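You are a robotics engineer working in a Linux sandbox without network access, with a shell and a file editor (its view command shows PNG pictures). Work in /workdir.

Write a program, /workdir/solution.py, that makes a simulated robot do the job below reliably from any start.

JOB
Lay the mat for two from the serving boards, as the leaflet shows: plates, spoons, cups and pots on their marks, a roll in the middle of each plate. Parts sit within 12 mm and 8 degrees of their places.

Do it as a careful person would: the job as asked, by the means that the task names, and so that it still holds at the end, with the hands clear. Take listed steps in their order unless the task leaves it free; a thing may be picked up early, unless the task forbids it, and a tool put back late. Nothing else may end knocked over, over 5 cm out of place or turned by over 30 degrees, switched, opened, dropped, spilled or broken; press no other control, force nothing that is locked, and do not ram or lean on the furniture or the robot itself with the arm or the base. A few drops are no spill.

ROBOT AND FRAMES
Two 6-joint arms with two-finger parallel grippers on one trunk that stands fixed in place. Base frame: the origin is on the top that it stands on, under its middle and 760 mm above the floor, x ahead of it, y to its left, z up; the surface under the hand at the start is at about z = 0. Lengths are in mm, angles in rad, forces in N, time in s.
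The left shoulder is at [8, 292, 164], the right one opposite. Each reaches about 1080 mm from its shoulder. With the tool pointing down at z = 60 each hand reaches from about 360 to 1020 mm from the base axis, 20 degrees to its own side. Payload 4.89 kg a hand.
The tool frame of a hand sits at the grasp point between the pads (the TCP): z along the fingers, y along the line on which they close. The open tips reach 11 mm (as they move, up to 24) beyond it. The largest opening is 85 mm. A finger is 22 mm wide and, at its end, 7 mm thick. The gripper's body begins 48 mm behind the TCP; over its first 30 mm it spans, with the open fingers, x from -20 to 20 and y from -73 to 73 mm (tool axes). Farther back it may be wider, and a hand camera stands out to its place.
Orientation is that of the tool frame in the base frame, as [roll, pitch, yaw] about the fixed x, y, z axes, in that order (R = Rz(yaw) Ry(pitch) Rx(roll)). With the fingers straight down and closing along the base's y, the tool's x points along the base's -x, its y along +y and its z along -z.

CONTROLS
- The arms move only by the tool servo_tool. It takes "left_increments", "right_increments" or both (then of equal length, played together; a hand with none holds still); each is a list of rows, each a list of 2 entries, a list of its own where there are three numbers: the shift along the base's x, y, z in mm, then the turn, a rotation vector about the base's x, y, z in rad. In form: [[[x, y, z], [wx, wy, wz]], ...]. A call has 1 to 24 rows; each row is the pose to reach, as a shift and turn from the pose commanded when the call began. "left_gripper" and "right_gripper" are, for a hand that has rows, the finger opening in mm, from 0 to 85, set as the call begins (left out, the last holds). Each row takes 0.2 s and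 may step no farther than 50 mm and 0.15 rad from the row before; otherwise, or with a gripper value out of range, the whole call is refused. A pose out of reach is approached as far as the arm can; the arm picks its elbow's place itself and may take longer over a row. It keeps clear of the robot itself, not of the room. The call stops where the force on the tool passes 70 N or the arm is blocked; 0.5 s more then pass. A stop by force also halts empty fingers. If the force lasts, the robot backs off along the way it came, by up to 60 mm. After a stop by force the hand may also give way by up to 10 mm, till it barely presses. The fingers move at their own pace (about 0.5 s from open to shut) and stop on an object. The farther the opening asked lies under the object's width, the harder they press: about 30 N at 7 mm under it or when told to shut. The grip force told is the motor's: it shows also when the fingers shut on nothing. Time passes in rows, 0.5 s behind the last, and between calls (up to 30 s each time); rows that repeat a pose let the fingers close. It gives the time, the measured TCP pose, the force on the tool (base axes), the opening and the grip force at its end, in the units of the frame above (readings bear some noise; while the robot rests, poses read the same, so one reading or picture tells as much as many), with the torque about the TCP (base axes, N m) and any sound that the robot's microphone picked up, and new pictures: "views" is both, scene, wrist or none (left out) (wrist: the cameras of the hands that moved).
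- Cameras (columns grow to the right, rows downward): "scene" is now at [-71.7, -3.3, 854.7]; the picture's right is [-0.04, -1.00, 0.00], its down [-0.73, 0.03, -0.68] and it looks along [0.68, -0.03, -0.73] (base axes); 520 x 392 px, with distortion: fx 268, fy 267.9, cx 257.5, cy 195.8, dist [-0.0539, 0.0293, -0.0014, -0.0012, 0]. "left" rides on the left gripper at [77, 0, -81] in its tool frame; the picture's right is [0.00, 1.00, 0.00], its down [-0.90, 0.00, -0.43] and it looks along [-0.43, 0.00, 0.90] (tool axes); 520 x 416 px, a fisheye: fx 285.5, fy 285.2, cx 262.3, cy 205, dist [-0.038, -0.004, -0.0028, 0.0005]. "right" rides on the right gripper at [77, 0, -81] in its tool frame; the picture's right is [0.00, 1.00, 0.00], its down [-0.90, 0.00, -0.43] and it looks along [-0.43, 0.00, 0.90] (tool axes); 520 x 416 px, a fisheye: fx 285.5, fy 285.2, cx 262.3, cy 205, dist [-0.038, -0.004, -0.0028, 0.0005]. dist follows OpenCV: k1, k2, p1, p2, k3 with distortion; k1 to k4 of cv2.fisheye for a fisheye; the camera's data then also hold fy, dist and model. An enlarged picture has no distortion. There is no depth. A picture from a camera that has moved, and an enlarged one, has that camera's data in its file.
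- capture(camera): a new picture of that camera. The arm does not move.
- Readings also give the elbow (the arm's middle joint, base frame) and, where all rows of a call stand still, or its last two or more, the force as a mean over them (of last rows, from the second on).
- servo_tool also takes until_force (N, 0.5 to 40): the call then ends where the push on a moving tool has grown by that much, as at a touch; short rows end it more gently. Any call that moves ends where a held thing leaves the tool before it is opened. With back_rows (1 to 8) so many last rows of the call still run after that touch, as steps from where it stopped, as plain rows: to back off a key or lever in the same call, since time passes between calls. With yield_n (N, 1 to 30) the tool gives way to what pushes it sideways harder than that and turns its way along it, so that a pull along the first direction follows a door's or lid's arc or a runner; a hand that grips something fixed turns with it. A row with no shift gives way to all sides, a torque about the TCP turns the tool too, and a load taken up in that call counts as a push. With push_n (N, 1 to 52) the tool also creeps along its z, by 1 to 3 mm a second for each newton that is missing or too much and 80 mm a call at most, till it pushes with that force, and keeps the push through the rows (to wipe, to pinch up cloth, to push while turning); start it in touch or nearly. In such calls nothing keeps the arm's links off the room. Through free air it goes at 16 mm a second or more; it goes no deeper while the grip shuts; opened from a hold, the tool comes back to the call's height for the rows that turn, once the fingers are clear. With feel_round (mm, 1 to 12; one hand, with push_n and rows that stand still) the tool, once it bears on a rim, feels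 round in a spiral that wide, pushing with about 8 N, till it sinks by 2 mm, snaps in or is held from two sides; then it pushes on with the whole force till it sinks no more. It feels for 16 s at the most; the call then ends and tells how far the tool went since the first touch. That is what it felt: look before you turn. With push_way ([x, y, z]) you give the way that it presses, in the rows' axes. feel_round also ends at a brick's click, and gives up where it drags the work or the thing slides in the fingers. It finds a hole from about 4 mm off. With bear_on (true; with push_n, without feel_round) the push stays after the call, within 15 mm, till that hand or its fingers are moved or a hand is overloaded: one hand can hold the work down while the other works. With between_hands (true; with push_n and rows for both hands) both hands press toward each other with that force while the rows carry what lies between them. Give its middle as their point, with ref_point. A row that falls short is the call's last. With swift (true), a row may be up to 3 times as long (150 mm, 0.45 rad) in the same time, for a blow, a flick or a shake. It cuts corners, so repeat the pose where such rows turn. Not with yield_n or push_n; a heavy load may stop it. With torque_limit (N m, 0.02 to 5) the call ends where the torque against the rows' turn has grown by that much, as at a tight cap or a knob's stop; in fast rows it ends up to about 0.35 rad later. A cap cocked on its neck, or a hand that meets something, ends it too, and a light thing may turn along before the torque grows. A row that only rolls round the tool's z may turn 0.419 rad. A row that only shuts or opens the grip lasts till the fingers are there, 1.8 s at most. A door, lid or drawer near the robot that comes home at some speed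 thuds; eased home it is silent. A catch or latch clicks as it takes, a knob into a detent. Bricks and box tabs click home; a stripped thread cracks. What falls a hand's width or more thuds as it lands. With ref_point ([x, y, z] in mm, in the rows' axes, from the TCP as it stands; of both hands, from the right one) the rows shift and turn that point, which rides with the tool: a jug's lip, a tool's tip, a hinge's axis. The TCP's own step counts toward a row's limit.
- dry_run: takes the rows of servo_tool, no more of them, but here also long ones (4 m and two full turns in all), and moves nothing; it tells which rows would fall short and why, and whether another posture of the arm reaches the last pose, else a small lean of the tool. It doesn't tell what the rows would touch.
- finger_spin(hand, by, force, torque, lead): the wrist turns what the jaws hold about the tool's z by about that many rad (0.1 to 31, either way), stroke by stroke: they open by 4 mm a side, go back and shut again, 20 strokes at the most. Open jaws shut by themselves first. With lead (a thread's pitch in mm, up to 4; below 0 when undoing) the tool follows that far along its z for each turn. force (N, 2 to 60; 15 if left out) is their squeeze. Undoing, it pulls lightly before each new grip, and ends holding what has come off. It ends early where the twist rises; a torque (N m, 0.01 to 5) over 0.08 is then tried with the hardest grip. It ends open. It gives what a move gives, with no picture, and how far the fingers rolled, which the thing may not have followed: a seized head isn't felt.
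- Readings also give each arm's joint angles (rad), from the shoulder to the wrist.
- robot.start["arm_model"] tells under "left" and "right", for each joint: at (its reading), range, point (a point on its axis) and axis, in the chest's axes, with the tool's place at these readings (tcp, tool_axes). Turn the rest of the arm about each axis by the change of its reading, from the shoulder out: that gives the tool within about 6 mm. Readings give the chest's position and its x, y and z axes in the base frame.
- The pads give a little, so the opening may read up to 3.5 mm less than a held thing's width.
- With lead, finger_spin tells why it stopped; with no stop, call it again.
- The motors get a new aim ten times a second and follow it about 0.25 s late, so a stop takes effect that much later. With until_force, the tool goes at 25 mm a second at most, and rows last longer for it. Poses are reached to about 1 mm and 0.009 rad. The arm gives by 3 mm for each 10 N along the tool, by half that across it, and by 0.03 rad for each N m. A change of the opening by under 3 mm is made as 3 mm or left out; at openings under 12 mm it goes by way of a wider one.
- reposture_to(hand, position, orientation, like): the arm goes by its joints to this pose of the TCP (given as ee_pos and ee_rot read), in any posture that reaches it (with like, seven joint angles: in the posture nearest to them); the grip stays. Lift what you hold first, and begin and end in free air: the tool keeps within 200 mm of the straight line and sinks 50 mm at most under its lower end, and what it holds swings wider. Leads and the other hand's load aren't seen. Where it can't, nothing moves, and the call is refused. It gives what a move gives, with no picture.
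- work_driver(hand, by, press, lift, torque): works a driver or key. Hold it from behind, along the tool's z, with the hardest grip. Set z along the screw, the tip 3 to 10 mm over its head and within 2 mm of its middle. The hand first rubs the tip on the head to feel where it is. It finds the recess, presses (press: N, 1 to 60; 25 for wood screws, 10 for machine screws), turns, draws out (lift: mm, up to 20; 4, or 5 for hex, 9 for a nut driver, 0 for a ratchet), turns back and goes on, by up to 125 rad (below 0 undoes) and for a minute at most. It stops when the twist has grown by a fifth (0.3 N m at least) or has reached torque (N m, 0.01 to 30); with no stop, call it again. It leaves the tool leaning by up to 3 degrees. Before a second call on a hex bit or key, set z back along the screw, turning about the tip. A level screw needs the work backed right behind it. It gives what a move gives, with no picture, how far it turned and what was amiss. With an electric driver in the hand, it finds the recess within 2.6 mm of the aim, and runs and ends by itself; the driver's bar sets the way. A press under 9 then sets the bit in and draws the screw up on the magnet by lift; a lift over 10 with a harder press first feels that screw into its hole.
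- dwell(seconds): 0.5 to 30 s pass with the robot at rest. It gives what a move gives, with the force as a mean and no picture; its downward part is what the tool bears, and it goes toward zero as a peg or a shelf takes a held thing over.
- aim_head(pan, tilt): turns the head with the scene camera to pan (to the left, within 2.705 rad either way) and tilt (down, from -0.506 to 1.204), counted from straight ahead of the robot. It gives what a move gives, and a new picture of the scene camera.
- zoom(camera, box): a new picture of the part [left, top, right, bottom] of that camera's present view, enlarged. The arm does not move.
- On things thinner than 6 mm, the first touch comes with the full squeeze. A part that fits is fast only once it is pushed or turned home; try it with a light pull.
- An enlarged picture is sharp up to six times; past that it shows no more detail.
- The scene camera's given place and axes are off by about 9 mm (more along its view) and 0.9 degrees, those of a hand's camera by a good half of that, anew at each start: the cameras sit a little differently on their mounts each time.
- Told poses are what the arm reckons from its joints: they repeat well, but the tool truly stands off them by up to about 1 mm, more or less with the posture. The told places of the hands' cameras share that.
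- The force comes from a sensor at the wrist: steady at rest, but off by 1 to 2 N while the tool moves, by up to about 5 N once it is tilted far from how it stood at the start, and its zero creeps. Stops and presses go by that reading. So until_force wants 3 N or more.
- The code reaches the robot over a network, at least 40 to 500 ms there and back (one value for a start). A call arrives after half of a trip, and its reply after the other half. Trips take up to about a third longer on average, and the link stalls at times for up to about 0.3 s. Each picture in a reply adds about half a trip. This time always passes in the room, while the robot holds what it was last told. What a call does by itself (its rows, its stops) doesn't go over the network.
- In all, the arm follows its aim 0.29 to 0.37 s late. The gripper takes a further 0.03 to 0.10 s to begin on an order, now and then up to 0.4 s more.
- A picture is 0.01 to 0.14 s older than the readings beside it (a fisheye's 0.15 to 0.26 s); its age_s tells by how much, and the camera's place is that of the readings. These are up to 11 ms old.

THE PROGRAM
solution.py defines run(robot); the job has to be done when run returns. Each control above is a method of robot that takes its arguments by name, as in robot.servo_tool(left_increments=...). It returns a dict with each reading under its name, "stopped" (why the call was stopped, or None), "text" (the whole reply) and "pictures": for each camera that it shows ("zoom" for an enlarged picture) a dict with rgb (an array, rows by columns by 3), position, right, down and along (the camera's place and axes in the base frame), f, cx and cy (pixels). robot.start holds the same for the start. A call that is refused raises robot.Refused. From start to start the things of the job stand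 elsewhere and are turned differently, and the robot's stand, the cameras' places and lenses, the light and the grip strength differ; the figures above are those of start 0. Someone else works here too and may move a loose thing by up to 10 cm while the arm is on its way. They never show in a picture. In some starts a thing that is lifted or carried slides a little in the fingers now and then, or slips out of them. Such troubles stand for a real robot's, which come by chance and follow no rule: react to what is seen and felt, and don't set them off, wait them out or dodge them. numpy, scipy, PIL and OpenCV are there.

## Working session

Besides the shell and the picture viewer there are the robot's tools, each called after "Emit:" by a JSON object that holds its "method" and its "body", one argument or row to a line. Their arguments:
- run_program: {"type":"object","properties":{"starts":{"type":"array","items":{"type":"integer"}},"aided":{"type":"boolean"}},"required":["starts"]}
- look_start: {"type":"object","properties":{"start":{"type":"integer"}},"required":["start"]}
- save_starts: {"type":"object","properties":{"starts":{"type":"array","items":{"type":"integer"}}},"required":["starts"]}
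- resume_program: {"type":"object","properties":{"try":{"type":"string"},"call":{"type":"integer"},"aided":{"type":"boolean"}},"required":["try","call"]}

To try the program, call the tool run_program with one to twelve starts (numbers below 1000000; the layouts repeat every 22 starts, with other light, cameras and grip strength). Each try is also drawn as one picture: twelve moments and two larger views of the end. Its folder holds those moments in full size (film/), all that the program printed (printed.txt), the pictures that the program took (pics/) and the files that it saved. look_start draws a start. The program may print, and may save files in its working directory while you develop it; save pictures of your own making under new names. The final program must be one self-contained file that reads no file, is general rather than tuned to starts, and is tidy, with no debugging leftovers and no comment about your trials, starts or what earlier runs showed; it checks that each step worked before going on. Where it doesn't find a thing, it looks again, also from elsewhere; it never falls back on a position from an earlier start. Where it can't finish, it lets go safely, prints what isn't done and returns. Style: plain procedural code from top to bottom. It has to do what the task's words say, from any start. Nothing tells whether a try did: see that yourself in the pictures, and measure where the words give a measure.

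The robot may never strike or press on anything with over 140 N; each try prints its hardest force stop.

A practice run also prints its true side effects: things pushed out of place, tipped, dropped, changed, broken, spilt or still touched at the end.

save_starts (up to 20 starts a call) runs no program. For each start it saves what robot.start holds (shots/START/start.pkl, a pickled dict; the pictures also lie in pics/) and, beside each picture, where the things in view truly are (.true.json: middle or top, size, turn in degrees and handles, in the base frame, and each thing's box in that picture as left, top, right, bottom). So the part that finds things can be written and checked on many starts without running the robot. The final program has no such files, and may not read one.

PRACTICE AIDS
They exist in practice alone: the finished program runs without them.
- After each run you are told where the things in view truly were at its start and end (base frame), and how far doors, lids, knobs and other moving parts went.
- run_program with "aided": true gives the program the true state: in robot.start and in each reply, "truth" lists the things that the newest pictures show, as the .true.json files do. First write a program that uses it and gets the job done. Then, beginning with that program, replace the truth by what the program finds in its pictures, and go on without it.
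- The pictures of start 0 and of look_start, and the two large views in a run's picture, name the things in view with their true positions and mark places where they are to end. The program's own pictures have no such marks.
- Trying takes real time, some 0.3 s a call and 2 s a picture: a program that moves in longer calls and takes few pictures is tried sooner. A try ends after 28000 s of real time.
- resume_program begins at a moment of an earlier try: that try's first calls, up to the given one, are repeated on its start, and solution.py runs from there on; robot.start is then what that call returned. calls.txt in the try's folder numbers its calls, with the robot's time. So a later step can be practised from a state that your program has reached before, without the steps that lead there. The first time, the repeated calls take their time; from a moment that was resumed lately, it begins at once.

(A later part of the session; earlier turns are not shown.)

```bash
cd /workdir; cat src/a_base.py src/b_views.py
```

```text
"""Lay the table mat for two in the leaflet's order: plates, spoons, cups, pots, rolls.

Each hand calibrates its camera on the mat's print and then serves the place on its own side.
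Before every move the side is surveyed; the first part that is off its mark is fetched, and the
next survey checks it. Lengths are in mm, angles in rad, all in the robot's base frame.
"""
from itertools import product
from types import SimpleNamespace

import cv2
import numpy as np
from scipy.optimize import least_squares
from scipy.spatial import cKDTree
from scipy.spatial.transform import Rotation

SIDE = {"right": -1, "left": 1}
UP = np.array([0.0, 0.0, 1.0])
DOWN = np.diag([-1.0, 1.0, -1.0])


class Trouble(Exception):
    """A step did not go as planned."""


# ---------------------------------------------------------------- geometry

def turn(axis, angle):
    """Rotation matrices about the axis "x", "y" or "z"."""
    return Rotation.from_rotvec(np.multiply.outer(angle, np.eye(3)["xyz".index(axis)])).as_matrix()


def heading(angle):
    """Level unit vectors."""
    return np.stack([np.cos(angle), np.sin(angle), np.zeros_like(angle)], -1)


def length(v):
    return np.sqrt((v * v).sum(-1))


def unit(v):
    return v / (length(v)[..., None] + 1e-9)


def wrap(angle, period=2 * np.pi):
    return (angle + period / 2) % period - period / 2


def angle_between(a, b):
    """The angle of the rotation from a to b."""
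    return np.arccos(np.clip(((a * b).sum((-1, -2)) - 1) / 2, -1, 1))


def into_frame(frame, points):
    """Points as seen from a level frame (x, y, z, yaw)."""
    return (points - frame[:3]) @ turn("z", frame[3])


def from_frame(frame, points):
    return np.asarray(points, float) @ turn("z", frame[3]).T + frame[:3]


def placed(pose, points):
    """Points given in a body's frame, for one pose (position, rotation) of it or for rows of poses."""
    return pose[0][..., None, :] + points @ np.swapaxes(pose[1], -1, -2)


def compose(pose, inner):
    """The pose of something that has the pose `inner` in a body's frame."""
    return pose[0] + pose[1] @ inner[0], pose[1] @ inner[1]


def chain(*paths):
    """Poses and rows of poses, joined into one path."""
    return (np.concatenate([np.reshape(p[0], (-1, 3)) for p in paths]),
            np.concatenate([np.reshape(p[1], (-1, 3, 3)) for p in paths]))


def raised(pose, height):
    return pose[0] + np.multiply.outer(height, UP), pose[1]


def yaw_of(direction):
    return np.arctan2(direction[..., 1], direction[..., 0])


# ---------------------------------------------------------------- the arms

# The left arm; the right one is its mirror image.
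SHOULDER = np.array([60.0, 420.0, 164.0])
UPPER_ARM, FOREARM, ARM_OFFSET, WRIST_LINK, TOOL_LENGTH = 425.0, 392.0, 134.0, 100.0, 242.0
JOINT_LOW = np.array([-1.6, -0.9, 0.22, -0.6, 0.55, -2.98])
JOINT_HIGH = np.array([1.4, 1.6, 2.6, 4.0, 2.6, 2.98])


def arm_joints(hand, pos, rot):
    """Joint angles, elbow up, for rows of tool poses."""
    mirror = np.array([1, SIDE[hand], 1])
    tool_x, tool_z = rot[:, :, 0] * mirror, rot[:, :, 2] * mirror
    wrist = pos * mirror - TOOL_LENGTH * tool_z - SHOULDER
    swing = -np.arctan2(wrist[:, 1], wrist[:, 0]) - np.arcsin(
        np.minimum(ARM_OFFSET / length(wrist[:, :2]), 1))
    ahead, aside = heading(-swing), heading(np.pi / 2 - swing)
    dip = np.arctan2(-(tool_z * ahead).sum(1), -tool_z[:, 2])
    link = np.cos(dip)[:, None] * ahead - np.sin(dip)[:, None] * UP
    wrist = wrist - WRIST_LINK * link
    out, high = (wrist * ahead).sum(1), wrist[:, 2]
    bend = np.arccos(np.clip(
        (out ** 2 + high ** 2 - UPPER_ARM ** 2 - FOREARM ** 2) / (2 * UPPER_ARM * FOREARM), -1, 1))
    lean = np.arctan2(out, high) - np.arctan2(FOREARM * np.sin(bend), UPPER_ARM + FOREARM * np.cos(bend))
    nod = np.arccos(np.clip(-(tool_z * aside).sum(1), -1, 1))
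    roll = np.arctan2((np.cross(link, tool_x) * tool_z).sum(1), -(link * tool_x).sum(1))
    return np.stack([swing, lean, bend, lean + bend - dip, nod, roll], 1)


def arm_shape(hand, joints):
    """Tool positions, tool rotations and the points elbow, wrist 1, 2, 3 for rows of joint angles."""
    swing, lean, bend, flex, nod, roll = (joints[:, i, None] for i in range(6))
    ahead, aside = heading(-swing[:, 0]), heading(np.pi / 2 - swing[:, 0])
    dip = lean + bend - flex
    link = np.cos(dip) * ahead - np.sin(dip) * UP
    tool_z = -np.cos(nod) * aside - np.sin(nod) * (np.sin(dip) * ahead + np.cos(dip) * UP)
    tool_x = -np.cos(roll) * link + np.sin(roll) * np.cross(tool_z, link)
    elbow = SHOULDER + UPPER_ARM * (np.sin(lean) * ahead + np.cos(lean) * UP)
    first = elbow + FOREARM * (np.sin(lean + bend) * ahead + np.cos(lean + bend) * UP)
    second = first - ARM_OFFSET * aside
    third = second + WRIST_LINK * link
    mirror = np.array([1, SIDE[hand], 1])
    tool_x, tool_z = tool_x * mirror, tool_z * mirror
    rot = np.stack([tool_x, np.cross(tool_z, tool_x), tool_z], 2)
    return third * mirror + TOOL_LENGTH * tool_z, rot, np.stack([elbow, first, second, third], 1) * mirror


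def tip_reach(opening):
    """How far the finger tips stand out beyond the grasp point."""
    return np.sqrt(57.0 ** 2 - (opening / 2 - 5.5) ** 2) - 32.3


def hand_balls(opening):
    """Balls (x, y, z, radius) in the tool frame that cover the hand, its camera and its wrist."""
    tip, half = tip_reach(opening), opening / 2
    knuckle = 63 + 14 * opening / 85
    balls = [(50, 0, -110, 20)] + [(0, 0, -back, 45) for back in (115, 145, 180, 215, 250, 280)]
    for side in (-1, 1):
        balls += [(x, side * (half + 3.5), tip - back, 4) for x in (-7, 0, 7) for back in (4, 10, 16)]
        balls += [(x, side * (half + 7), tip - back, 7.5) for x in (-4.5, 4.5) for back in (23, 33)]
        for x in (-6, 6):
            balls += [(x, side * (half + 16), tip - 50, 14), (x, side * ((half + knuckle) / 2 + 2), tip - 70, 15),
                      (x, side * (knuckle - 14), tip - 92, 15)]
        balls += [(0, side * 20, -70, 22), (-44, side * 8, -105, 26), (82, side * 8, -102, 27)]
    return np.array(balls)


def arm_balls(hand, path, opening):
    """Centres (for each pose of the path) and radii of balls that cover the hand and the forearm."""
    elbow, first, second, third = arm_shape(hand, arm_joints(hand, *path))[2].transpose(1, 0, 2)
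    links = [first + share * (elbow - first) for share in np.arange(0, 0.7, 0.08)]
    links += [first + share * (second - first) for share in (-0.2, 0.33, 0.66)]
    links += [second + share * (third - second) for share in (-0.25, 0.1, 0.5)]
    balls = hand_balls(opening)
    return (np.concatenate([placed(path, balls[:, :3]), np.stack(links, 1)], 1),
            np.r_[balls[:, 3], np.full(len(links), 46.0)])


def within_reach(hand, path):
    joints = arm_joints(hand, *path)
    return ((joints > JOINT_LOW) & (joints < JOINT_HIGH)).all(1)


def straight(*poses, spacing=12.0):
    """A path (positions, rotations) along straight lines through the poses."""
    pieces = []
    for start, end in zip(poses, poses[1:]):
        spin = Rotation.from_matrix(end[1] @ start[1].T).as_rotvec()
        share = np.linspace(0, 1, int(max(length(end[0] - start[0]), 150 * length(spin)) / spacing) + 2)[1:, None]
        pieces.append((start[0] + share * (end[0] - start[0]), Rotation.from_rotvec(share * spin).as_matrix() @ start[1]))
    return chain(*pieces)


def by_joints(hand, start, end, rear=0.0):
    """The path between two poses on which all joints turn evenly, the arm rearing up by an angle meanwhile."""
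    first, last = arm_joints(hand, *chain(start, end))
    up = rear * np.array([0, -1, 0, -1, 0, 0])
    stops = [first, first + up, last + up, last]
    joints = [np.linspace(a, b, int(np.abs(b - a) @ [50, 50, 30, 15, 15, 10]) + 2) for a, b in zip(stops, stops[1:])]
    return arm_shape(hand, np.concatenate(joints))[:2]


# ---------------------------------------------------------------- commands

def hand_pose(job, hand):
    return (np.array(job.readings[hand + "_ee_pos"], float),
            Rotation.from_euler("xyz", job.readings[hand + "_ee_rot"]).as_matrix())


def holds(job, hand):
    """Whether the fingers press on something."""
    return job.readings[hand + "_finger_force"] > 0.8 and job.readings[hand + "_width"] > 0.9


def play(job, hand, poses, opening=None, **options):
    """Servo the hand through the poses. Gives the reason if it was stopped; a slide in the fingers is none."""
    if opening is not None:
        options[hand + "_gripper"] = float(opening)
    for _ in range(20):
        pos, rot = hand_pose(job, hand)
        rows = poses[:len(poses) if len(poses) <= 24 else min(24, len(poses) // 2)]
        options[hand + "_increments"] = [
            [(p - pos).tolist(), Rotation.from_matrix(r @ rot.T).as_rotvec().tolist()] for p, r in rows]
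        job.readings.update(job.robot.servo_tool(**options))
        stopped, (pos, rot) = job.readings["stopped"], hand_pose(job, hand)
        offsets = [length(p - pos) + 150 * angle_between(r, rot) for p, r in rows]
        if stopped and "left the tool" in stopped and holds(job, hand):
            poses = poses[np.argmin(offsets):]
        elif stopped or offsets[-1] > 15:
            return stopped or "it fell short"
        elif len(rows) == len(poses):
            return None
        else:
            poses = poses[len(rows):]
    return "it gets no farther"


def follow(job, hand, path, step=40.0, opening=None):
    """Run along a path in rows of at most `step` mm, starting and ending gently."""
    pos, rot = chain(hand_pose(job, hand), path)
    spins = Rotation.from_matrix(rot[1:] @ rot[:-1].transpose(0, 2, 1)).as_rotvec()
    cost = np.maximum(length(np.diff(pos, axis=0)) / step, length(spins) / min(0.13, step / 220)) + 1e-9
    marks = np.r_[0, np.cumsum(cost)]
    count = int(np.ceil(marks[-1])) + 2
    pace = np.minimum(1, 0.4 * np.minimum(np.arange(count) + 1, np.arange(count, 0, -1)))
    poses = []
    for at in np.cumsum(pace) / pace.sum() * marks[-1]:
        i = min(np.searchsorted(marks, at) - 1, len(cost) - 1)
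        share = (at - marks[i]) / cost[i]
        poses.append((pos[i] + share * (pos[i + 1] - pos[i]),
                      Rotation.from_rotvec(share * spins[i]).as_matrix() @ rot[i]))
    stopped = play(job, hand, poses + poses[-1:], opening)
    if stopped:
        raise Trouble(f"the {hand} hand was held up on its way ({stopped})")


def creep(job, hand, path, force, step=6.0):
    """Go slowly along a path until a touch. Gives how far the hand stopped short of its end."""
    poses = list(zip(*straight(hand_pose(job, hand), *zip(*path), spacing=step)))
    play(job, hand, poses, until_force=force)
    return length(hand_pose(job, hand)[0] - poses[-1][0])


def set_fingers(job, hand, opening):
    play(job, hand, [hand_pose(job, hand)] * 4, opening)


# ---------------------------------------------------------------- pictures

# Tints, as the logarithms of red / green and green / blue under white light.
STEEL, CRUST, GREEN = (0.0, 0.03), (0.28, 0.68), (-0.72, 0.57)
WOOD, MAT_RED, FLASK_ORANGE = (0.13, 0.28), (0.70, 0.08), (0.45, 0.56)


def make_view(picture, pose, opening, side):
    """A hand camera's picture with its corrected camera, its tints and edges, and where it sees freely."""
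    view = SimpleNamespace(
        told=(np.array(picture["position"], float), np.array([picture[k] for k in ("right", "down", "along")])),
        focal=np.array([picture["f"], picture.get("fy", picture["f"])]),
        middle=np.array([picture["cx"], picture["cy"]]),
        fisheye=picture["dist"] if picture.get("model") == "fisheye" else None)
    correct(view, side.correction)
    view.logs = np.log(cv2.GaussianBlur(picture["rgb"].astype(np.float32), (0, 0), 1.0) + 12)
    view.tint = -np.diff(view.logs, axis=2) - side.white
    view.free = np.zeros(view.logs.shape[:2], np.float32)
    view.free[3:-3, 3:-3] = 1
    for ball in hand_balls(opening):
        centre = pose[0] + pose[1] @ ball[:3]
        if ball[2] > -60:
            size = view.focal[0] * (ball[3] + 3) / ((centre - view.place) @ view.axes[2])
            cv2.circle(view.free, project(view, centre).astype(int).tolist(), int(size), 0, -1)
    leaflet = side.leaflet[(side.leaflet - view.place) @ view.axes[2] > 30]
    if view.fisheye is None and len(leaflet) > 2:
        cv2.fillConvexPoly(view.free, cv2.convexHull(project(view, leaflet).astype(np.int32)), 0)
    sharp = edge_field(view.logs, 0.012) * view.free[..., None]
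    view.edges = (cv2.GaussianBlur(sharp, (0, 0), 2.5), sharp)
    return view


def take_view(job, hand, wide=False):
    if wide:
        picture = job.robot.capture(camera=hand)["pictures"][hand]
    else:
        picture = job.robot.zoom(camera=hand, box=[122, 30, 402, 290])["pictures"]["zoom"]
    return make_view(picture, hand_pose(job, hand), job.readings[hand + "_width"], job.sides[hand])


def edge_field(image, faint):
    """Cosine and sine of twice the direction across the edges, scaled to at most 1 on an edge's crest."""
    across, down = cv2.Sobel(image, -1, 1, 0) / 8, cv2.Sobel(image, -1, 0, 1) / 8
    slope = np.sqrt((across ** 2 + down ** 2).sum(2)) + 1e-6
    scale = slope * (cv2.dilate(slope, np.ones((5, 5))) + faint)
    return np.dstack([(across ** 2 - down ** 2).sum(2) / scale, (2 * across * down).sum(2) / scale])


def edge_pattern(steps):
    """What the edge field shows on lines that run along these pixel steps."""
    across, down = unit(steps).T
    return np.stack([down ** 2 - across ** 2, -2 * across * down], 1)


def correct(view, correction):
    """Shift (mm) and turn (mrad) the told camera in its own axes."""
    view.place = view.told[0] + correction[:3] @ view.told[1]
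    view.axes = Rotation.from_rotvec(correction[3:] / 1000).as_matrix().T @ view.told[1]


def project(view, points):
    local = (points - view.place) @ view.axes.T
    flat = local[..., :2] / np.maximum(local[..., 2:], 1e-3)
    if view.fisheye is not None:
        radius = length(flat)[..., None] + 1e-9
        angle = np.arctan(radius)
        flat = flat / radius * angle * np.polyval([*view.fisheye[::-1], 1], angle ** 2)
    return np.clip(flat * view.focal + view.middle, -9999, 9999)


def sample(image, pixels):
    """The image's values at pixel positions; zero outside."""
    grid = pixels.reshape(-1, pixels.shape[-2], 2).astype(np.float32)
    return cv2.remap(image, grid, None, cv2.INTER_LINEAR).reshape(pixels.shape[:-1] + image.shape[2:])


def level_grid(low, high, cell, height):
    xs, ys = np.meshgrid(np.arange(low[0], high[0], cell), np.arange(low[1], high[1], cell), indexing="ij")
    return np.dstack([xs, ys, np.full(xs.shape, float(height))])


def tint_match(tint, wanted):
    """1 for the wanted tint, falling to 0 for others."""
    return np.exp(-((tint - wanted) ** 2).sum(-1) / (2 * (0.09 + 0.13 * length(np.array(wanted))) ** 2))


def tint_map(views, grid, wanted):
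    """How well the tint at each point of a grid matches, over the views that see it."""
    total, weight = 0.0, 0.01
    for view in views:
        pixels = project(view, grid)
        free = sample(view.free, pixels)
        total, weight = total + free * tint_match(sample(view.tint, pixels), wanted), weight + free
    return total / weight
```

```bash
cd /workdir; cat src/g_job.py
```

```text
# ---------------------------------------------------------------- the marks

# The parts in the leaflet's order, each with the hand that serves it and its mark on the mat (x, y, yaw).
MARKS = {
    ("right", "plate"): (25.5, -182, 0), ("left", "plate"): (25.5, 118, 0),
    ("right", "spoon"): (38.5, -36.3, np.pi), ("left", "spoon"): (38.5, 264.2, np.pi),
    ("right", "cup"): (-108.7, -36.4, 0), ("left", "cup"): (-108.7, 264, 0),
    ("left", "toothpick pot"): (-118.7, 39.6, 0), ("right", "salt pot"): (-118.6, -277.3, 0),
    ("right", "roll"): (25.5, -182, np.pi / 2), ("left", "roll"): (25.5, 118, np.pi / 2),
}


def mark_pose(job, key):
    """Where a part belongs. A roll goes between its mark and the middle of the plate that stands there."""
    hand, kind = key
    mat, (x, y, yaw) = job.sides[hand].mat, MARKS[key]
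    pos = from_frame(mat, [x, y, PARTS[kind].size[2]])
    if kind == "roll":
        pos[2] += 2
        if on_mark(job, (hand, "plate")):
            pos[:2] = (pos[:2] + job.parts[hand, "plate"][0][:2]) / 2
    return pos, turn("z", mat[3] + yaw)


def on_mark(job, key):
    """Whether a part was seen in its place. The bar is strict until it has been met or tried for a few times."""
    if key not in job.parts:
        return False
    (pos, rot), (wanted, wanted_rot) = job.parts[key], mark_pose(job, key)
    strict = job.tries[key] < 3 and key not in job.laid
    shift, twist = (6.0, 0.07) if strict else (9.0, 0.11)
    turned = abs(wrap(yaw_of(rot[:, 0]) - yaw_of(wanted_rot[:, 0]), np.pi if key[1] == "roll" and not strict else 2 * np.pi))
    return bool(length((pos - wanted)[:2]) < shift and abs(pos[2] - wanted[2]) < 9 and rot[2, 2] > np.cos(0.15)
                and (turned < twist or key[1] not in ("spoon", "roll")))


# ---------------------------------------------------------------- looking

# Where the hand stands for a survey of its side: from the mat's middle x and y outward, height, and yaw.
STATIONS = [(-70, 250, 330, 0), (-60, 40, 330, 0), (40, 130, 290, -1.4), (70, 400, 290, -1.4),
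            (50, 620, 290, -1.4), (-60, 620, 330, 0), (-70, 470, 330, 0)]
CALIBRATION_STATION = (-20, 260, 300, 1.4)


def station_pose(job, hand, station):
    x, y, z, yaw = station
    pos, rot = from_frame(job.sides[hand].mat, [x, SIDE[hand] * y, z]), turn("z", SIDE[hand] * yaw) @ DOWN
    inward = unit((SHOULDER * [1, SIDE[hand], 1] - pos) * [1, 1, 0])
    while arm_joints(hand, pos[None], rot[None])[0, 2] < 0.35:
        pos = pos + 5 * inward
    return pos, rot


def tour(job, hand, stations):
    views = []
    for station in stations:
        travel(job, hand, station_pose(job, hand, station), 85)
        views.append(take_view(job, hand))
    return views


def calibrate(job, hand):
    """Find the mat, and from its print the camera's true place on the hand and its white balance."""
    side = job.sides[hand]
    for x, y in ((600, 160), (660, 320), (560, 60)):
        follow(job, hand, by_joints(hand, hand_pose(job, hand), (np.array([x, SIDE[hand] * y, 380.0]), DOWN)), opening=85)
        side.mat = spot_sheet([take_view(job, hand, wide=True)], MAT_RED, MAT_HALF, MAT_TOP, TABLE_AREA)
        if side.mat is None:
            continue
        side.leaflet = leaflet_skin(side.mat)
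        views = tour(job, hand, [CALIBRATION_STATION] + STATIONS)
        side.mat, correction, share = fit_print(views, side.mat, side.correction)
        if share > 0.45:
            break
    else:
        raise Trouble(f"the {hand} hand's camera does not find the mat")
    grid = from_frame(side.mat, level_grid((-120, -280), (120, 280), 8, 0))
    tints = [sample(view.tint, project(view, grid))[sample(view.free, project(view, grid)) > 0.9] for view in views]
    side.correction, side.leaflet = correction, leaflet_skin(side.mat)
    side.white = (np.median(np.concatenate(tints), 0) - MAT_RED).astype(np.float32)
    for view in views:
        view.tint -= side.white
    locate(job, hand, views)


def area_of(side, *corners):
    """The bounds in the base frame of a rectangle that is given from the mat's middle."""
    corners = from_frame(side.mat, [(x, y, 0) for x, y in corners])
    return corners.min(0)[:2], corners.max(0)[:2]


def locate(job, hand, views):
    """Bring what is known of the hand's side up to date."""
    side = job.sides[hand]
    mat, _, share = fit_print(views, side.mat)
    if share < 0.3:
        rough = spot_sheet(views, MAT_RED, MAT_HALF, MAT_TOP, TABLE_AREA)
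        mat, _, share = (mat, None, 0) if rough is None else fit_print(views, rough)
    if share > 0.3 and length((mat - side.mat) * [1, 1, 0, 250]) > 4:
        side.mat = mat
    area = area_of(side, (-320, -SIDE[hand] * 150), (180, SIDE[hand] * 800))
    side.board = spot_sheet(views, WOOD, BOARD_HALF, BOARD_TOP, area)
    for key in [key for key in MARKS if key[0] == hand]:
        job.parts.pop(key, None)
        taken = [pose[0] for other, pose in job.parts.items() if other[1] == key[1]]
        found = job.sightings[key] = find(views, key[1], area, job.sightings.get(key), taken)
        if found:
            job.parts[key] = straightened(side, views, key[1], found.pose)
    flask = spot_sheet(views, FLASK_ORANGE, np.full(2, 31), 6, area_of(side, (-300, SIDE[hand] * 560), (0, SIDE[hand] * 830)))
    if flask is not None and all(length((flask[:3] - pose[0])[:2]) > 45 for pose in job.parts.values()):
        side.flask = flask[:3] * [1, 1, 0] + lofted([ring(*size) for size in FLASK_PROFILE], 6)
    job.laid = {key for key in MARKS if on_mark(job, key)}
    side.surveyed = job.moves


def survey(job, hand, twice=False):
    """Look the hand's side over; look again from other places if asked to, or if a part is missing."""
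    views = []
    for number, shift in enumerate(((0, 0, 0, 0), (40, -90, 20, 0.6), (-40, 70, 30, -0.5))):
        views += tour(job, hand, np.add(STATIONS, shift))
        if number >= twice:
            locate(job, hand, views)
            if all(key in job.parts or job.tries[key] >= MOST_TRIES for key in MARKS if key[0] == hand):
                return


def still_there(job, key):
    """A last look from close by. A doubt does not count if a survey has already settled it."""
    pose = job.parts[key]
    found = refine([take_view(job, key[0], wide=True)], key[1], [pose], (3, 3, 0.1, 0, 0, 0.03))
    settled = length(job.doubted.pop(key, np.inf) - pose[0]) < 4
    if settled or found.score > 0.1 and length(found.pose[0] - pose[0]) < 10:
        return True
    job.doubted[key] = pose[0]
    return False


# ---------------------------------------------------------------- handling

MOST_TRIES = 7
GENTLE = 3.5


def rim_arc(tool):
    """The tool's path up from a pinched rim while the plate tips about the far side of its foot."""
    span, drop = 176.0, 24.5
    tilt = np.linspace(0, np.arcsin(-tool[1][2, 2]) - 0.15, 8)[:, None]
    ahead = span * (1 - np.cos(tilt)) + drop * np.sin(tilt)
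    high = span * np.sin(tilt) - drop * (1 - np.cos(tilt))
    return tool[0] + ahead * unit(tool[1][:, 2] * [1, 1, 0]) + high * UP, np.tile(tool[1], (8, 1, 1))


def backwards(path):
    return path[0][::-1], path[1][::-1]


def squeeze_part(job, key):
    """Close the fingers, on a roll only until they feel it. Tells whether they hold the part."""
    hand, kind = key
    _, squeeze, width, _ = FINGERS[kind]
    for opening in (width + 7, squeeze, squeeze) if kind == "roll" else (squeeze,):
        set_fingers(job, hand, opening)
        if job.readings[hand + "_finger_force"] > 2.5:
            break
    return holds(job, hand) and job.readings[hand + "_width"] < width + 10


def reach_for(job, key, tool):
    """Bring the open fingers around a part, looking at it once more on the way."""
    hand, kind = key
    hover, entry = approach(kind, tool)
    travel(job, hand, hover, FINGERS[kind][0])
    near = raised(entry, 10 if kind == "plate" else 45)
    if creep(job, hand, chain(near), GENTLE) < 4 and not still_there(job, key):
        trouble = f"the {kind} is not where it was seen"
    elif length(hand_pose(job, hand)[0] - near[0]) > 4 or creep(job, hand, chain(entry, tool), GENTLE, 4) > 5:
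        trouble = f"the fingers met something on their way to the {kind}"
        job.sides[hand].failed.append(tool)
    else:
        return
    way_out = [entry] if hand_pose(job, hand)[0][2] < entry[0][2] else []
    follow(job, hand, straight(hand_pose(job, hand), *way_out, hover), 15)
    raise Trouble(trouble)


def set_down(job, key, tool):
    """Lower the held part until it stands, feeling twice if need be. Gives how far it stopped short."""
    hand, kind = key
    if kind == "plate":
        path, force = backwards(rim_arc(tool)), 20
    else:
        path, force = chain(raised(tool, -0.5 if kind == "roll" else -5)), GENTLE
    for _ in range(2):
        below = path[0][:, 2] < hand_pose(job, hand)[0][2]
        short = creep(job, hand, (path[0][below], path[1][below]), force) if below.any() else 0
        if short < 10:
            break
    return short


def let_go(job, key):
    """Open the fingers and draw the hand up and away."""
    hand, kind = key
    set_fingers(job, hand, FINGERS[kind][3])
    hover, entry = approach(kind, hand_pose(job, hand))
    follow(job, hand, straight(hand_pose(job, hand), entry, hover), 15)


def carry_out(job, plan):
    """Pick a part up and set it down. Whatever happens, the hand ends empty and above the table."""
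    key = hand, kind = plan.key
    take = compose(plan.start, plan.grip)
    reach_for(job, key, take)
    leave = compose(plan.goal, (plan.start[1].T @ (hand_pose(job, hand)[0] - plan.start[0]), plan.grip[1]))
    job.sightings[key] = SimpleNamespace(pose=plan.goal, score=np.inf)
    try:
        if not squeeze_part(job, key):
            job.sides[hand].failed.append(take)
            raise Trouble(f"the fingers missed the {kind}")
        arc = zip(*rim_arc(take)) if kind == "plate" else [take]
        for path, step in ((straight(*arc, next(zip(*plan.path))), 14), (plan.path, 24)):
            follow(job, hand, path, step)
            if not holds(job, hand):
                raise Trouble(f"the {kind} slipped out")
        if set_down(job, key, leave) > 45 and holds(job, hand):
            follow(job, hand, backwards(plan.path), 14)
            set_down(job, key, take)
            raise Trouble(f"something is in the way of the {kind}")
    except (Trouble, job.robot.Refused):
        pose = hand_pose(job, hand)
        if holds(job, hand) and pose[0][2] > take[0][2] + 10:
            set_down(job, key, raised(pose, min(take[0][2], leave[0][2]) - pose[0][2]))
        raise
    finally:
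        let_go(job, key)


def serve(job, key):
    """One move toward getting a part onto its mark, and a survey to see what came of it."""
    hand = key[0]
    job.tries[key] += 1
    try:
        plan = next_move(job, key) if key in job.parts else None
        if plan is None:
            job.tries[key] += 1
            raise Trouble(f"the {hand} {key[1]} is " + ("out of reach" if key in job.parts else "not to be seen"))
        hand = plan.key[0]
        job.moves += 1
        carry_out(job, plan)
    except Trouble as trouble:
        print(f"{trouble}; looking again")
        survey(job, hand, twice=True)
    else:
        survey(job, hand)


def lay_the_mat(job):
    for hand in SIDE:
        calibrate(job, hand)
    while True:
        waiting = [key for key in MARKS if not on_mark(job, key) and job.tries[key] < MOST_TRIES
                   and (key[1] != "roll" or on_mark(job, (key[0], "plate")))]
        stale = [hand for hand in SIDE if job.sides[hand].surveyed < job.moves]
        if waiting:
            serve(job, waiting[0])
        elif stale:
            survey(job, stale[0])
        else:
            return


def run(robot):
    job = SimpleNamespace(robot=robot, readings=dict(robot.start), parts={}, laid=set(), sightings={}, doubted={}, tries=dict.fromkeys(MARKS, 0), moves=0)
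    job.sides = {hand: SimpleNamespace(correction=np.zeros(6), white=np.zeros(2, np.float32), mat=None, board=None,
                                       leaflet=np.zeros((0, 3)), flask=np.zeros((0, 3)), failed=[], surveyed=-1) for hand in SIDE}
    try:
        for hand in SIDE:
            pose = hand_pose(job, hand)
            follow(job, hand, straight(pose, raised(pose, 380 - pose[0][2])))
        lay_the_mat(job)
    except (Trouble, robot.Refused) as trouble:
        print(f"stopped: {trouble}")
    missing = [f"{kind} ({hand})" for hand, kind in MARKS if not on_mark(job, (hand, kind))]
    print("not done: " + ", ".join(missing) if missing else "the mat is laid")
```

```bash
cd /workdir; cat src/f_plan.py
```

```text
# ---------------------------------------------------------------- room to move

ROOMY = 45.0
# Profiles as (radius, height).
PLATE_PROFILE = [(0, -11.5), (71, -11.5), (90, 10), (115, 12.5)]
FLASK_PROFILE = [(38, 0), (38, 205), (30, 225), (30, 253), (0, 253)]
# Boxes around the clutter beside the work space, from the mat's middle: the bottle, the bags and the low things.
KEEP_OUT = np.array([[(-260, 785, -50), (-150, 1000, 238)], [(-700, -260, -50), (-310, 260, 86)],
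                     [(-700, -1000, -50), (-260, 1000, 44)]])


def lofted(loops, spacing):
    """Points on the surface that is stretched over a row of loops."""
    points = []
    for a, b in zip(loops, loops[1:]):
        for share in np.linspace(0, 1, int(length(b - a).max() / spacing) + 2):
            points.append(evenly(a + share * (b - a), spacing))
    return np.concatenate(points)


def skin(kind, spacing):
    """Points on a part's surface, in its own frame."""
    part = PARTS[kind]
    if kind == "plate":
        return lofted([ring(radius, z) for radius, z in PLATE_PROFILE], spacing)
    if kind == "spoon":
        bowl = lofted([part.edges[0], ring(0, -8) + BOWL], spacing)
        return np.concatenate([bowl] + [evenly(line, spacing) for line in part.edges[1:]])
    return lofted([part.hull[0] * UP] + part.hull + [part.hull[-1] * UP], spacing)


def leaflet_skin(mat):
    """The leaflet stands along the mat's near edge, leaning back on its props."""
    wedge = np.array([(-153, 0, -4), (-249, 0, 284), (-262, 0, 284), (-298, 0, -4), (-153, 0, -4)], float)
    return from_frame(mat, lofted([wedge * UP + [-255, -212, 0], wedge - [0, 212, 0], wedge + [0, 212, 0],
                                   wedge * UP + [-255, 212, 0]], 8))


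def obstacles(job, hand, without=None):
    """A search tree of surface points for each thing that stands about."""
    side = job.sides[hand]
    clouds = {key: placed(pose, skin(key[1], 4)) for key, pose in job.parts.items() if key != without}
    clouds.update(leaflet=side.leaflet, flask=side.flask)
    return {name: cKDTree(points) for name, points in clouds.items() if len(points)}


def gaps(trees, centres, radii):
    """For each obstacle and each pose, the least gap to the balls."""
    result = np.full((len(trees),) + centres.shape[:2], ROOMY)
    radii = np.broadcast_to(radii, centres.shape[:2])
    for row, tree in zip(result, trees.values()):
        near = length(centres - np.clip(centres, tree.mins, tree.maxes)) - radii < ROOMY
        row[near] = tree.query(centres[near], distance_upper_bound=ROOMY + radii.max(initial=0))[0] - radii[near]
    return np.minimum(result.min(2), ROOMY)


def headroom(side, centres, radii):
    """For each pose, the balls' least gap to the ground and to the clutter around the work space."""
    local = into_frame(side.mat, centres)
    distances = [length(local - np.clip(local, low, high)) for low, high in KEEP_OUT]
    return (np.min(distances + [centres[..., 2] - ground(side, centres)], 0) - radii).min(1)


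def travel(job, hand, goal, opening):
    """Take the empty hand to a pose, high over everything."""
    trees, options = obstacles(job, hand), []
    for rear in (0, 0.12, 0.25, 0.4):
        path = by_joints(hand, hand_pose(job, hand), goal, rear)
        centres, radii = arm_balls(hand, path, 85)
        gap = np.min([*gaps(trees, centres, radii), headroom(job.sides[hand], centres, radii) + 10,
                      (centres[..., 2] - radii).min(1) - 70, np.full(len(centres), 25)], 0)
        options.append((min(gap[0], gap[-1]) - gap.min() + 5 * rear, gap.min(), path))
    _, gap, path = min(options, key=lambda option: option[0])
    if gap < -15:
        raise Trouble(f"the {hand} hand finds no free way")
    follow(job, hand, path, opening=opening)


# ---------------------------------------------------------------- planning a move

# Finger openings: to come down around the part, to hold it, the width then felt, and to let it go.
FINGERS = {"plate": (24, 0, 14, 24), "spoon": (22, 0, 8, 17), "cup": (74, 44, 54, 66),
           "salt pot": (56, 27, 36, 48), "toothpick pot": (56, 27, 36, 48), "roll": (72, 44, 54, 62)}
RIM_SLIDE = 45.0
HOVER_HEIGHT = 140.0


def stances(kind, pose):
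    """All the poses that look the same as this one: a standing round part may be spun about its axis."""
    if kind in ("spoon", "roll") or is_lying(pose):
        return chain(pose)
    return chain(*[(pose[0], pose[1] @ turn("z", yaw)) for yaw in np.arange(24) * np.pi / 12])


def grips(side, kind, pose):
    """The ways to hold a part, as tool poses in its frame, each with its cost."""
    if kind == "plate":
        for slope, spin in product((0.57, 0.7), (-np.pi / 2, np.pi / 2)):
            rot = turn("y", slope - np.pi / 2) @ DOWN
            depth, gap = 41 - 23 * slope - tip_reach(12), 25 * np.sin(slope) - 0.9
            yield ([-115, 0, 11] + depth * rot[:, 2] - (gap / 2 + 1.5) * rot[:, 0], rot @ turn("z", spin)), 0
        return
    if is_lying(pose):
        height, leans = 6, np.radians([45, 55, 65, 90, 105, 120])
    else:
        height, leans = {"spoon": (4, [-0.3, 0, 0.3]), "roll": (7, [-0.3, 0, 0.3])}.get(kind, (16, [0, 0.25, 0.5]))
    floor = max(ground(side, pose[0] + ring(32, 0)).max() + 2.5, lowest(kind, *pose) + 1.5)
    balls = hand_balls(FINGERS[kind][2])
    for lean, spin in product(leans, (0, np.pi)):
        rot = turn("y", -lean) @ DOWN @ turn("z", spin)
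        tool = compose(pose, (height * UP, rot))
        short = max(floor - (placed(tool, balls[:, :3])[:, 2] - balls[:, 3]).min(), 0)
        yield (height * UP + short / tool[1][2, 2] * rot[:, 2], rot), 20 * abs(lean - (0.8 if is_lying(pose) else 0))


def approach(kind, tool):
    """The poses on the way in: hovering, and down beside the part. A plate's rim is then taken from the side."""
    entry = tool[0] - (RIM_SLIDE if kind == "plate" else 0) * tool[1][..., 2], tool[1]
    return raised(entry, np.maximum(HOVER_HEIGHT - entry[0][..., 2], 60)), entry


def rate_stops(job, key, trees, poses, grip, opening, setting_down):
    """The cost of taking or leaving the part in each pose, and which obstacles are in the way there."""
    hand, kind = key
    tool = compose(poses, grip)
    hover, entry = approach(kind, tool)
    path = chain(tool, *[(a[0] + share * (b[0] - a[0]), tool[1])
                         for a, b, share in [(tool, entry, 0.5)] + [(entry, hover, s) for s in (0, 0.2, 0.4, 0.7, 1)]])
    centres, radii = arm_balls(hand, path, opening)
    possible = (within_reach(hand, path) & (headroom(job.sides[hand], centres, radii) > 0)).reshape(7, -1).all(0)
    gap = np.zeros((len(trees), len(possible)))
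    gap[:, possible] = gaps(trees, centres[np.tile(possible, 7)], radii).reshape(len(trees), 7, possible.sum()).min(1)
    for i, name in enumerate(trees):
        if name in job.parts and possible.any() and (kind, name[1]) != ("roll", "plate"):
            room = own_room(job, key, name, trees[name], poses, setting_down)
            gap[i] = np.minimum(gap[i], room)
    toll = np.array([[shifting_cost(job, key, name)] for name in trees])
    cost = np.where(gap < 1.5, toll, 60 * np.exp(-gap / 7)).sum(0)
    return np.where(possible, cost, np.inf), gap < 1.5


def own_room(job, key, name, tree, poses, setting_down):
    """The gap between the part, going straight up or down, and another one. A plate leaves room to take that one."""
    points = placed(poses, skin(key[1], 7))
    if not setting_down:
        above = tree.data[tree.data[:, 2] > points[0, :, 2].max() - 8]
        return ROOMY if not len(above) or cKDTree(above[:, :2]).query(points[0, :, :2])[0].min() > 2.5 else 0.0
    spare = 18 if key[1] == "plate" and not on_mark(job, name) else 2
    return cKDTree(tree.data[:, :2]).query(points[..., :2], distance_upper_bound=70)[0].min(1) - spare


def shifting_cost(job, key, name):
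    """The cost of having to clear an obstacle away first."""
    if name not in job.parts or name[1] == "plate":
        return np.inf
    return 3000 if on_mark(job, name) else 1000


def load_points(kind, grip):
    """Points on the held part, in its frame. A plate pinched by its rim sags."""
    if kind != "plate":
        return skin(kind, 7)
    points, rim = skin(kind, 16), np.array([-110, 0, 11])
    sag = turn("y", np.arcsin(-grip[1][2, 2]) - 0.05)
    return np.r_[points, (points - rim) @ sag.T + rim]


def carry_path(job, key, trees, start, goal, grip):
    """The cost and the tool's path for carrying a part: as low as is safe, and keeping it upright."""
    hand, kind = key
    top = start[1] @ goal[1].T @ UP
    tip = unit(np.cross(top, UP)) * np.arccos(np.clip(top[2], -1, 1))
    yaw = yaw_of((goal[1] @ (Rotation.from_rotvec(tip).as_matrix() @ start[1]).T)[:, 0])
    load, best = load_points(kind, grip), (np.inf, None)
    all_known = all(other in job.parts for other in MARKS if other[0] == hand)
    lifts = (125, 160, 200, 235) if kind == "plate" else (25, 45, 70, 100, 130) if all_known else (110, 140)
    for lift, spin, timing in product(lifts, (yaw, yaw - np.copysign(2 * np.pi, yaw)), ((0, 1), (0, 0.5), (0.5, 1))):
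        cost = 0.2 * lift + 3 * abs(spin) + (timing != (0, 1))
        if cost > best[0]:
            continue
        share = np.linspace(0, 1, int(max(length(goal[0] - start[0]) / 12, 14 * abs(spin), 14 * length(tip))) + 3)
        turned = np.interp(share, timing, (0, 1))
        pos = start[0] + share[:, None] * (goal[0] - start[0])
        pos[:, 2] = max(start[0][2], goal[0][2]) + lift
        poses = pos, turn("z", spin * turned) @ Rotation.from_rotvec(turned[:, None] * tip).as_matrix() @ start[1]
        path = compose(poses, grip)
        if not within_reach(hand, path).all():
            continue
        centres, radii = arm_balls(hand, path, FINGERS[kind][2])
        if headroom(job.sides[hand], centres, radii).min() < 8 or placed(poses, load)[..., 2].min() < BOARD_TOP + 8:
            continue
        gap = min(gaps(trees, centres, radii).min(), gaps(trees, placed(poses, load), 4).min())
        cost += 150 * np.exp(-gap / 10)
        if gap > 3 and cost < best[0]:
            best = cost, path
    return best


def plan_move(job, key, goals):
    """The best way to take a part to one of the goals (pose, cost), or None. It may name parts to clear away first."""
    hand, kind = key
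    trees, starts = obstacles(job, hand, key), stances(kind, job.parts[key])
    ends = chain(*[stances(kind, pose) for pose, _ in goals])
    end_costs = np.repeat([cost for _, cost in goals], len(ends[0]) // len(goals))
    options = []
    for grip, grip_cost in grips(job.sides[hand], kind, job.parts[key]):
        take, before = rate_stops(job, key, trees, starts, grip, FINGERS[kind][0], False)
        leave, after = rate_stops(job, key, trees, ends, grip, FINGERS[kind][3], True)
        tools = compose(starts, grip)
        for pos, rot in job.sides[hand].failed:
            take += 100 * ((length(tools[0] - pos) < 20) & (angle_between(tools[1], rot) < 0.2))
        first, last = arm_joints(hand, *tools), arm_joints(hand, *compose(ends, grip))
        costs = take[:, None] + leave + end_costs + grip_cost + 3 * np.abs(first[:, None] - last).sum(2)
        for i, j in zip(*np.unravel_index(np.argsort(costs, None)[:8], costs.shape)):
            options.append(SimpleNamespace(
                key=key, grip=grip, cost=costs[i, j], start=(starts[0][i], starts[1][i]), goal=(ends[0][j], ends[1][j]),
                blockers=[name for name, flag in zip(trees, before[:, i] | after[:, j]) if flag]))
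    plans = []
    for plan in sorted(options, key=lambda option: option.cost):
        if np.isfinite(plan.cost) and len(plans) < 4:
            others = {name: tree for name, tree in trees.items() if name not in plan.blockers}
            cost, plan.path = carry_path(job, key, others, plan.start, plan.goal, plan.grip)
            plan.cost += cost
            if plan.path is not None:
                plans.append(plan)
    return min(plans, key=lambda plan: plan.cost, default=None)


def parking_goals(job, key, rotations, keep_free):
    """Flat spots on the mat or the board, clear of other things, of the marks served earlier and of `keep_free`."""
    hand, kind = key
    side, order = job.sides[hand], list(MARKS)
    clouds = [tree.data for tree in obstacles(job, hand, key).values()] + [keep_free]
    clouds += [placed(mark_pose(job, other), skin(other[1], 6)) for other in order[:order.index(key)]]
    others, goals = cKDTree(np.concatenate(clouds)[:, :2]), []
    for (frame, half), rot in product(((side.mat, MAT_HALF), (side.board, BOARD_HALF)), rotations):
        if frame is None:
            continue
        centres = from_frame(frame, level_grid(-half, half, 12, -lowest(kind, np.zeros(3), rot)).reshape(-1, 3))
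        points = centres[:, None] + skin(kind, 14) @ rot.T
        fits = ((np.abs(into_frame(frame, points)[..., :2]) < half - 10).all((1, 2))
                & (SIDE[hand] * into_frame(side.mat, centres)[:, 1] > -50)
                & (length(centres - mark_pose(job, key)[0]) > 40) & (length(centres - job.parts[key][0]) > 30))
        room = np.minimum(others.query(points[fits, :, :2], distance_upper_bound=60)[0].min(1, initial=60), 60)
        askew = angle_between(rot, mark_pose(job, key)[1]) if kind in ("spoon", "roll") else 0
        goals += [((pos, rot), 200 * np.exp(-gap / 15) + 0.04 * length(pos - job.parts[key][0]) + 20 * askew)
                  for pos, gap in zip(centres[fits], room) if gap > 10]
    chosen = []
    for pose, cost in sorted(goals, key=lambda goal: goal[1]):
        if all(length(pose[0] - other[0]) > 40 or angle_between(pose[1], other[1]) > 0.1 for other, _ in chosen):
            chosen.append((pose, cost))
        if len(chosen) == (6 if len(rotations) == 1 else 60):
            break
    return chosen


def plan_parking(job, key, keep_free):
    """A move that puts a part aside; one that lies on its side is stood up, or else laid where that is easy."""
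    level = turn("z", np.arange(16) * np.pi / 8)
    choices = [level if key[1] in ("spoon", "roll") else level[:1]]
    if is_lying(job.parts[key]):
        choices.append(level[6:11] @ LYING)
    for rotations in choices:
        goals = parking_goals(job, key, rotations, keep_free)
        plan = plan_move(job, key, goals) if goals else None
        if plan:
            return plan
    return None


def next_move(job, key):
    """The next move on the way to getting a part onto its mark, or None."""
    pos, rot = mark_pose(job, key)
    goals = [((pos + shift * rot[:, 1], rot), 8 * abs(shift)) for shift in ((0, -3, 3) if key[1] == "spoon" else (0,))]
    keep_free = np.zeros((0, 3))
    plan = plan_move(job, key, goals) or plan_parking(job, key, keep_free)
    for _ in range(3):
        if not plan or not plan.blockers:
            return plan
        tools = chain(compose(plan.start, plan.grip), compose(plan.goal, plan.grip))
        balls = arm_balls(plan.key[0], chain(tools, approach(plan.key[1], tools)[1]), 60)[0].reshape(-1, 3)
        keep_free = np.r_[keep_free, balls[balls[:, 2] < 110], placed(plan.goal, skin(plan.key[1], 8))]
        plan = plan_parking(job, plan.blockers[0], keep_free)
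    return None
```

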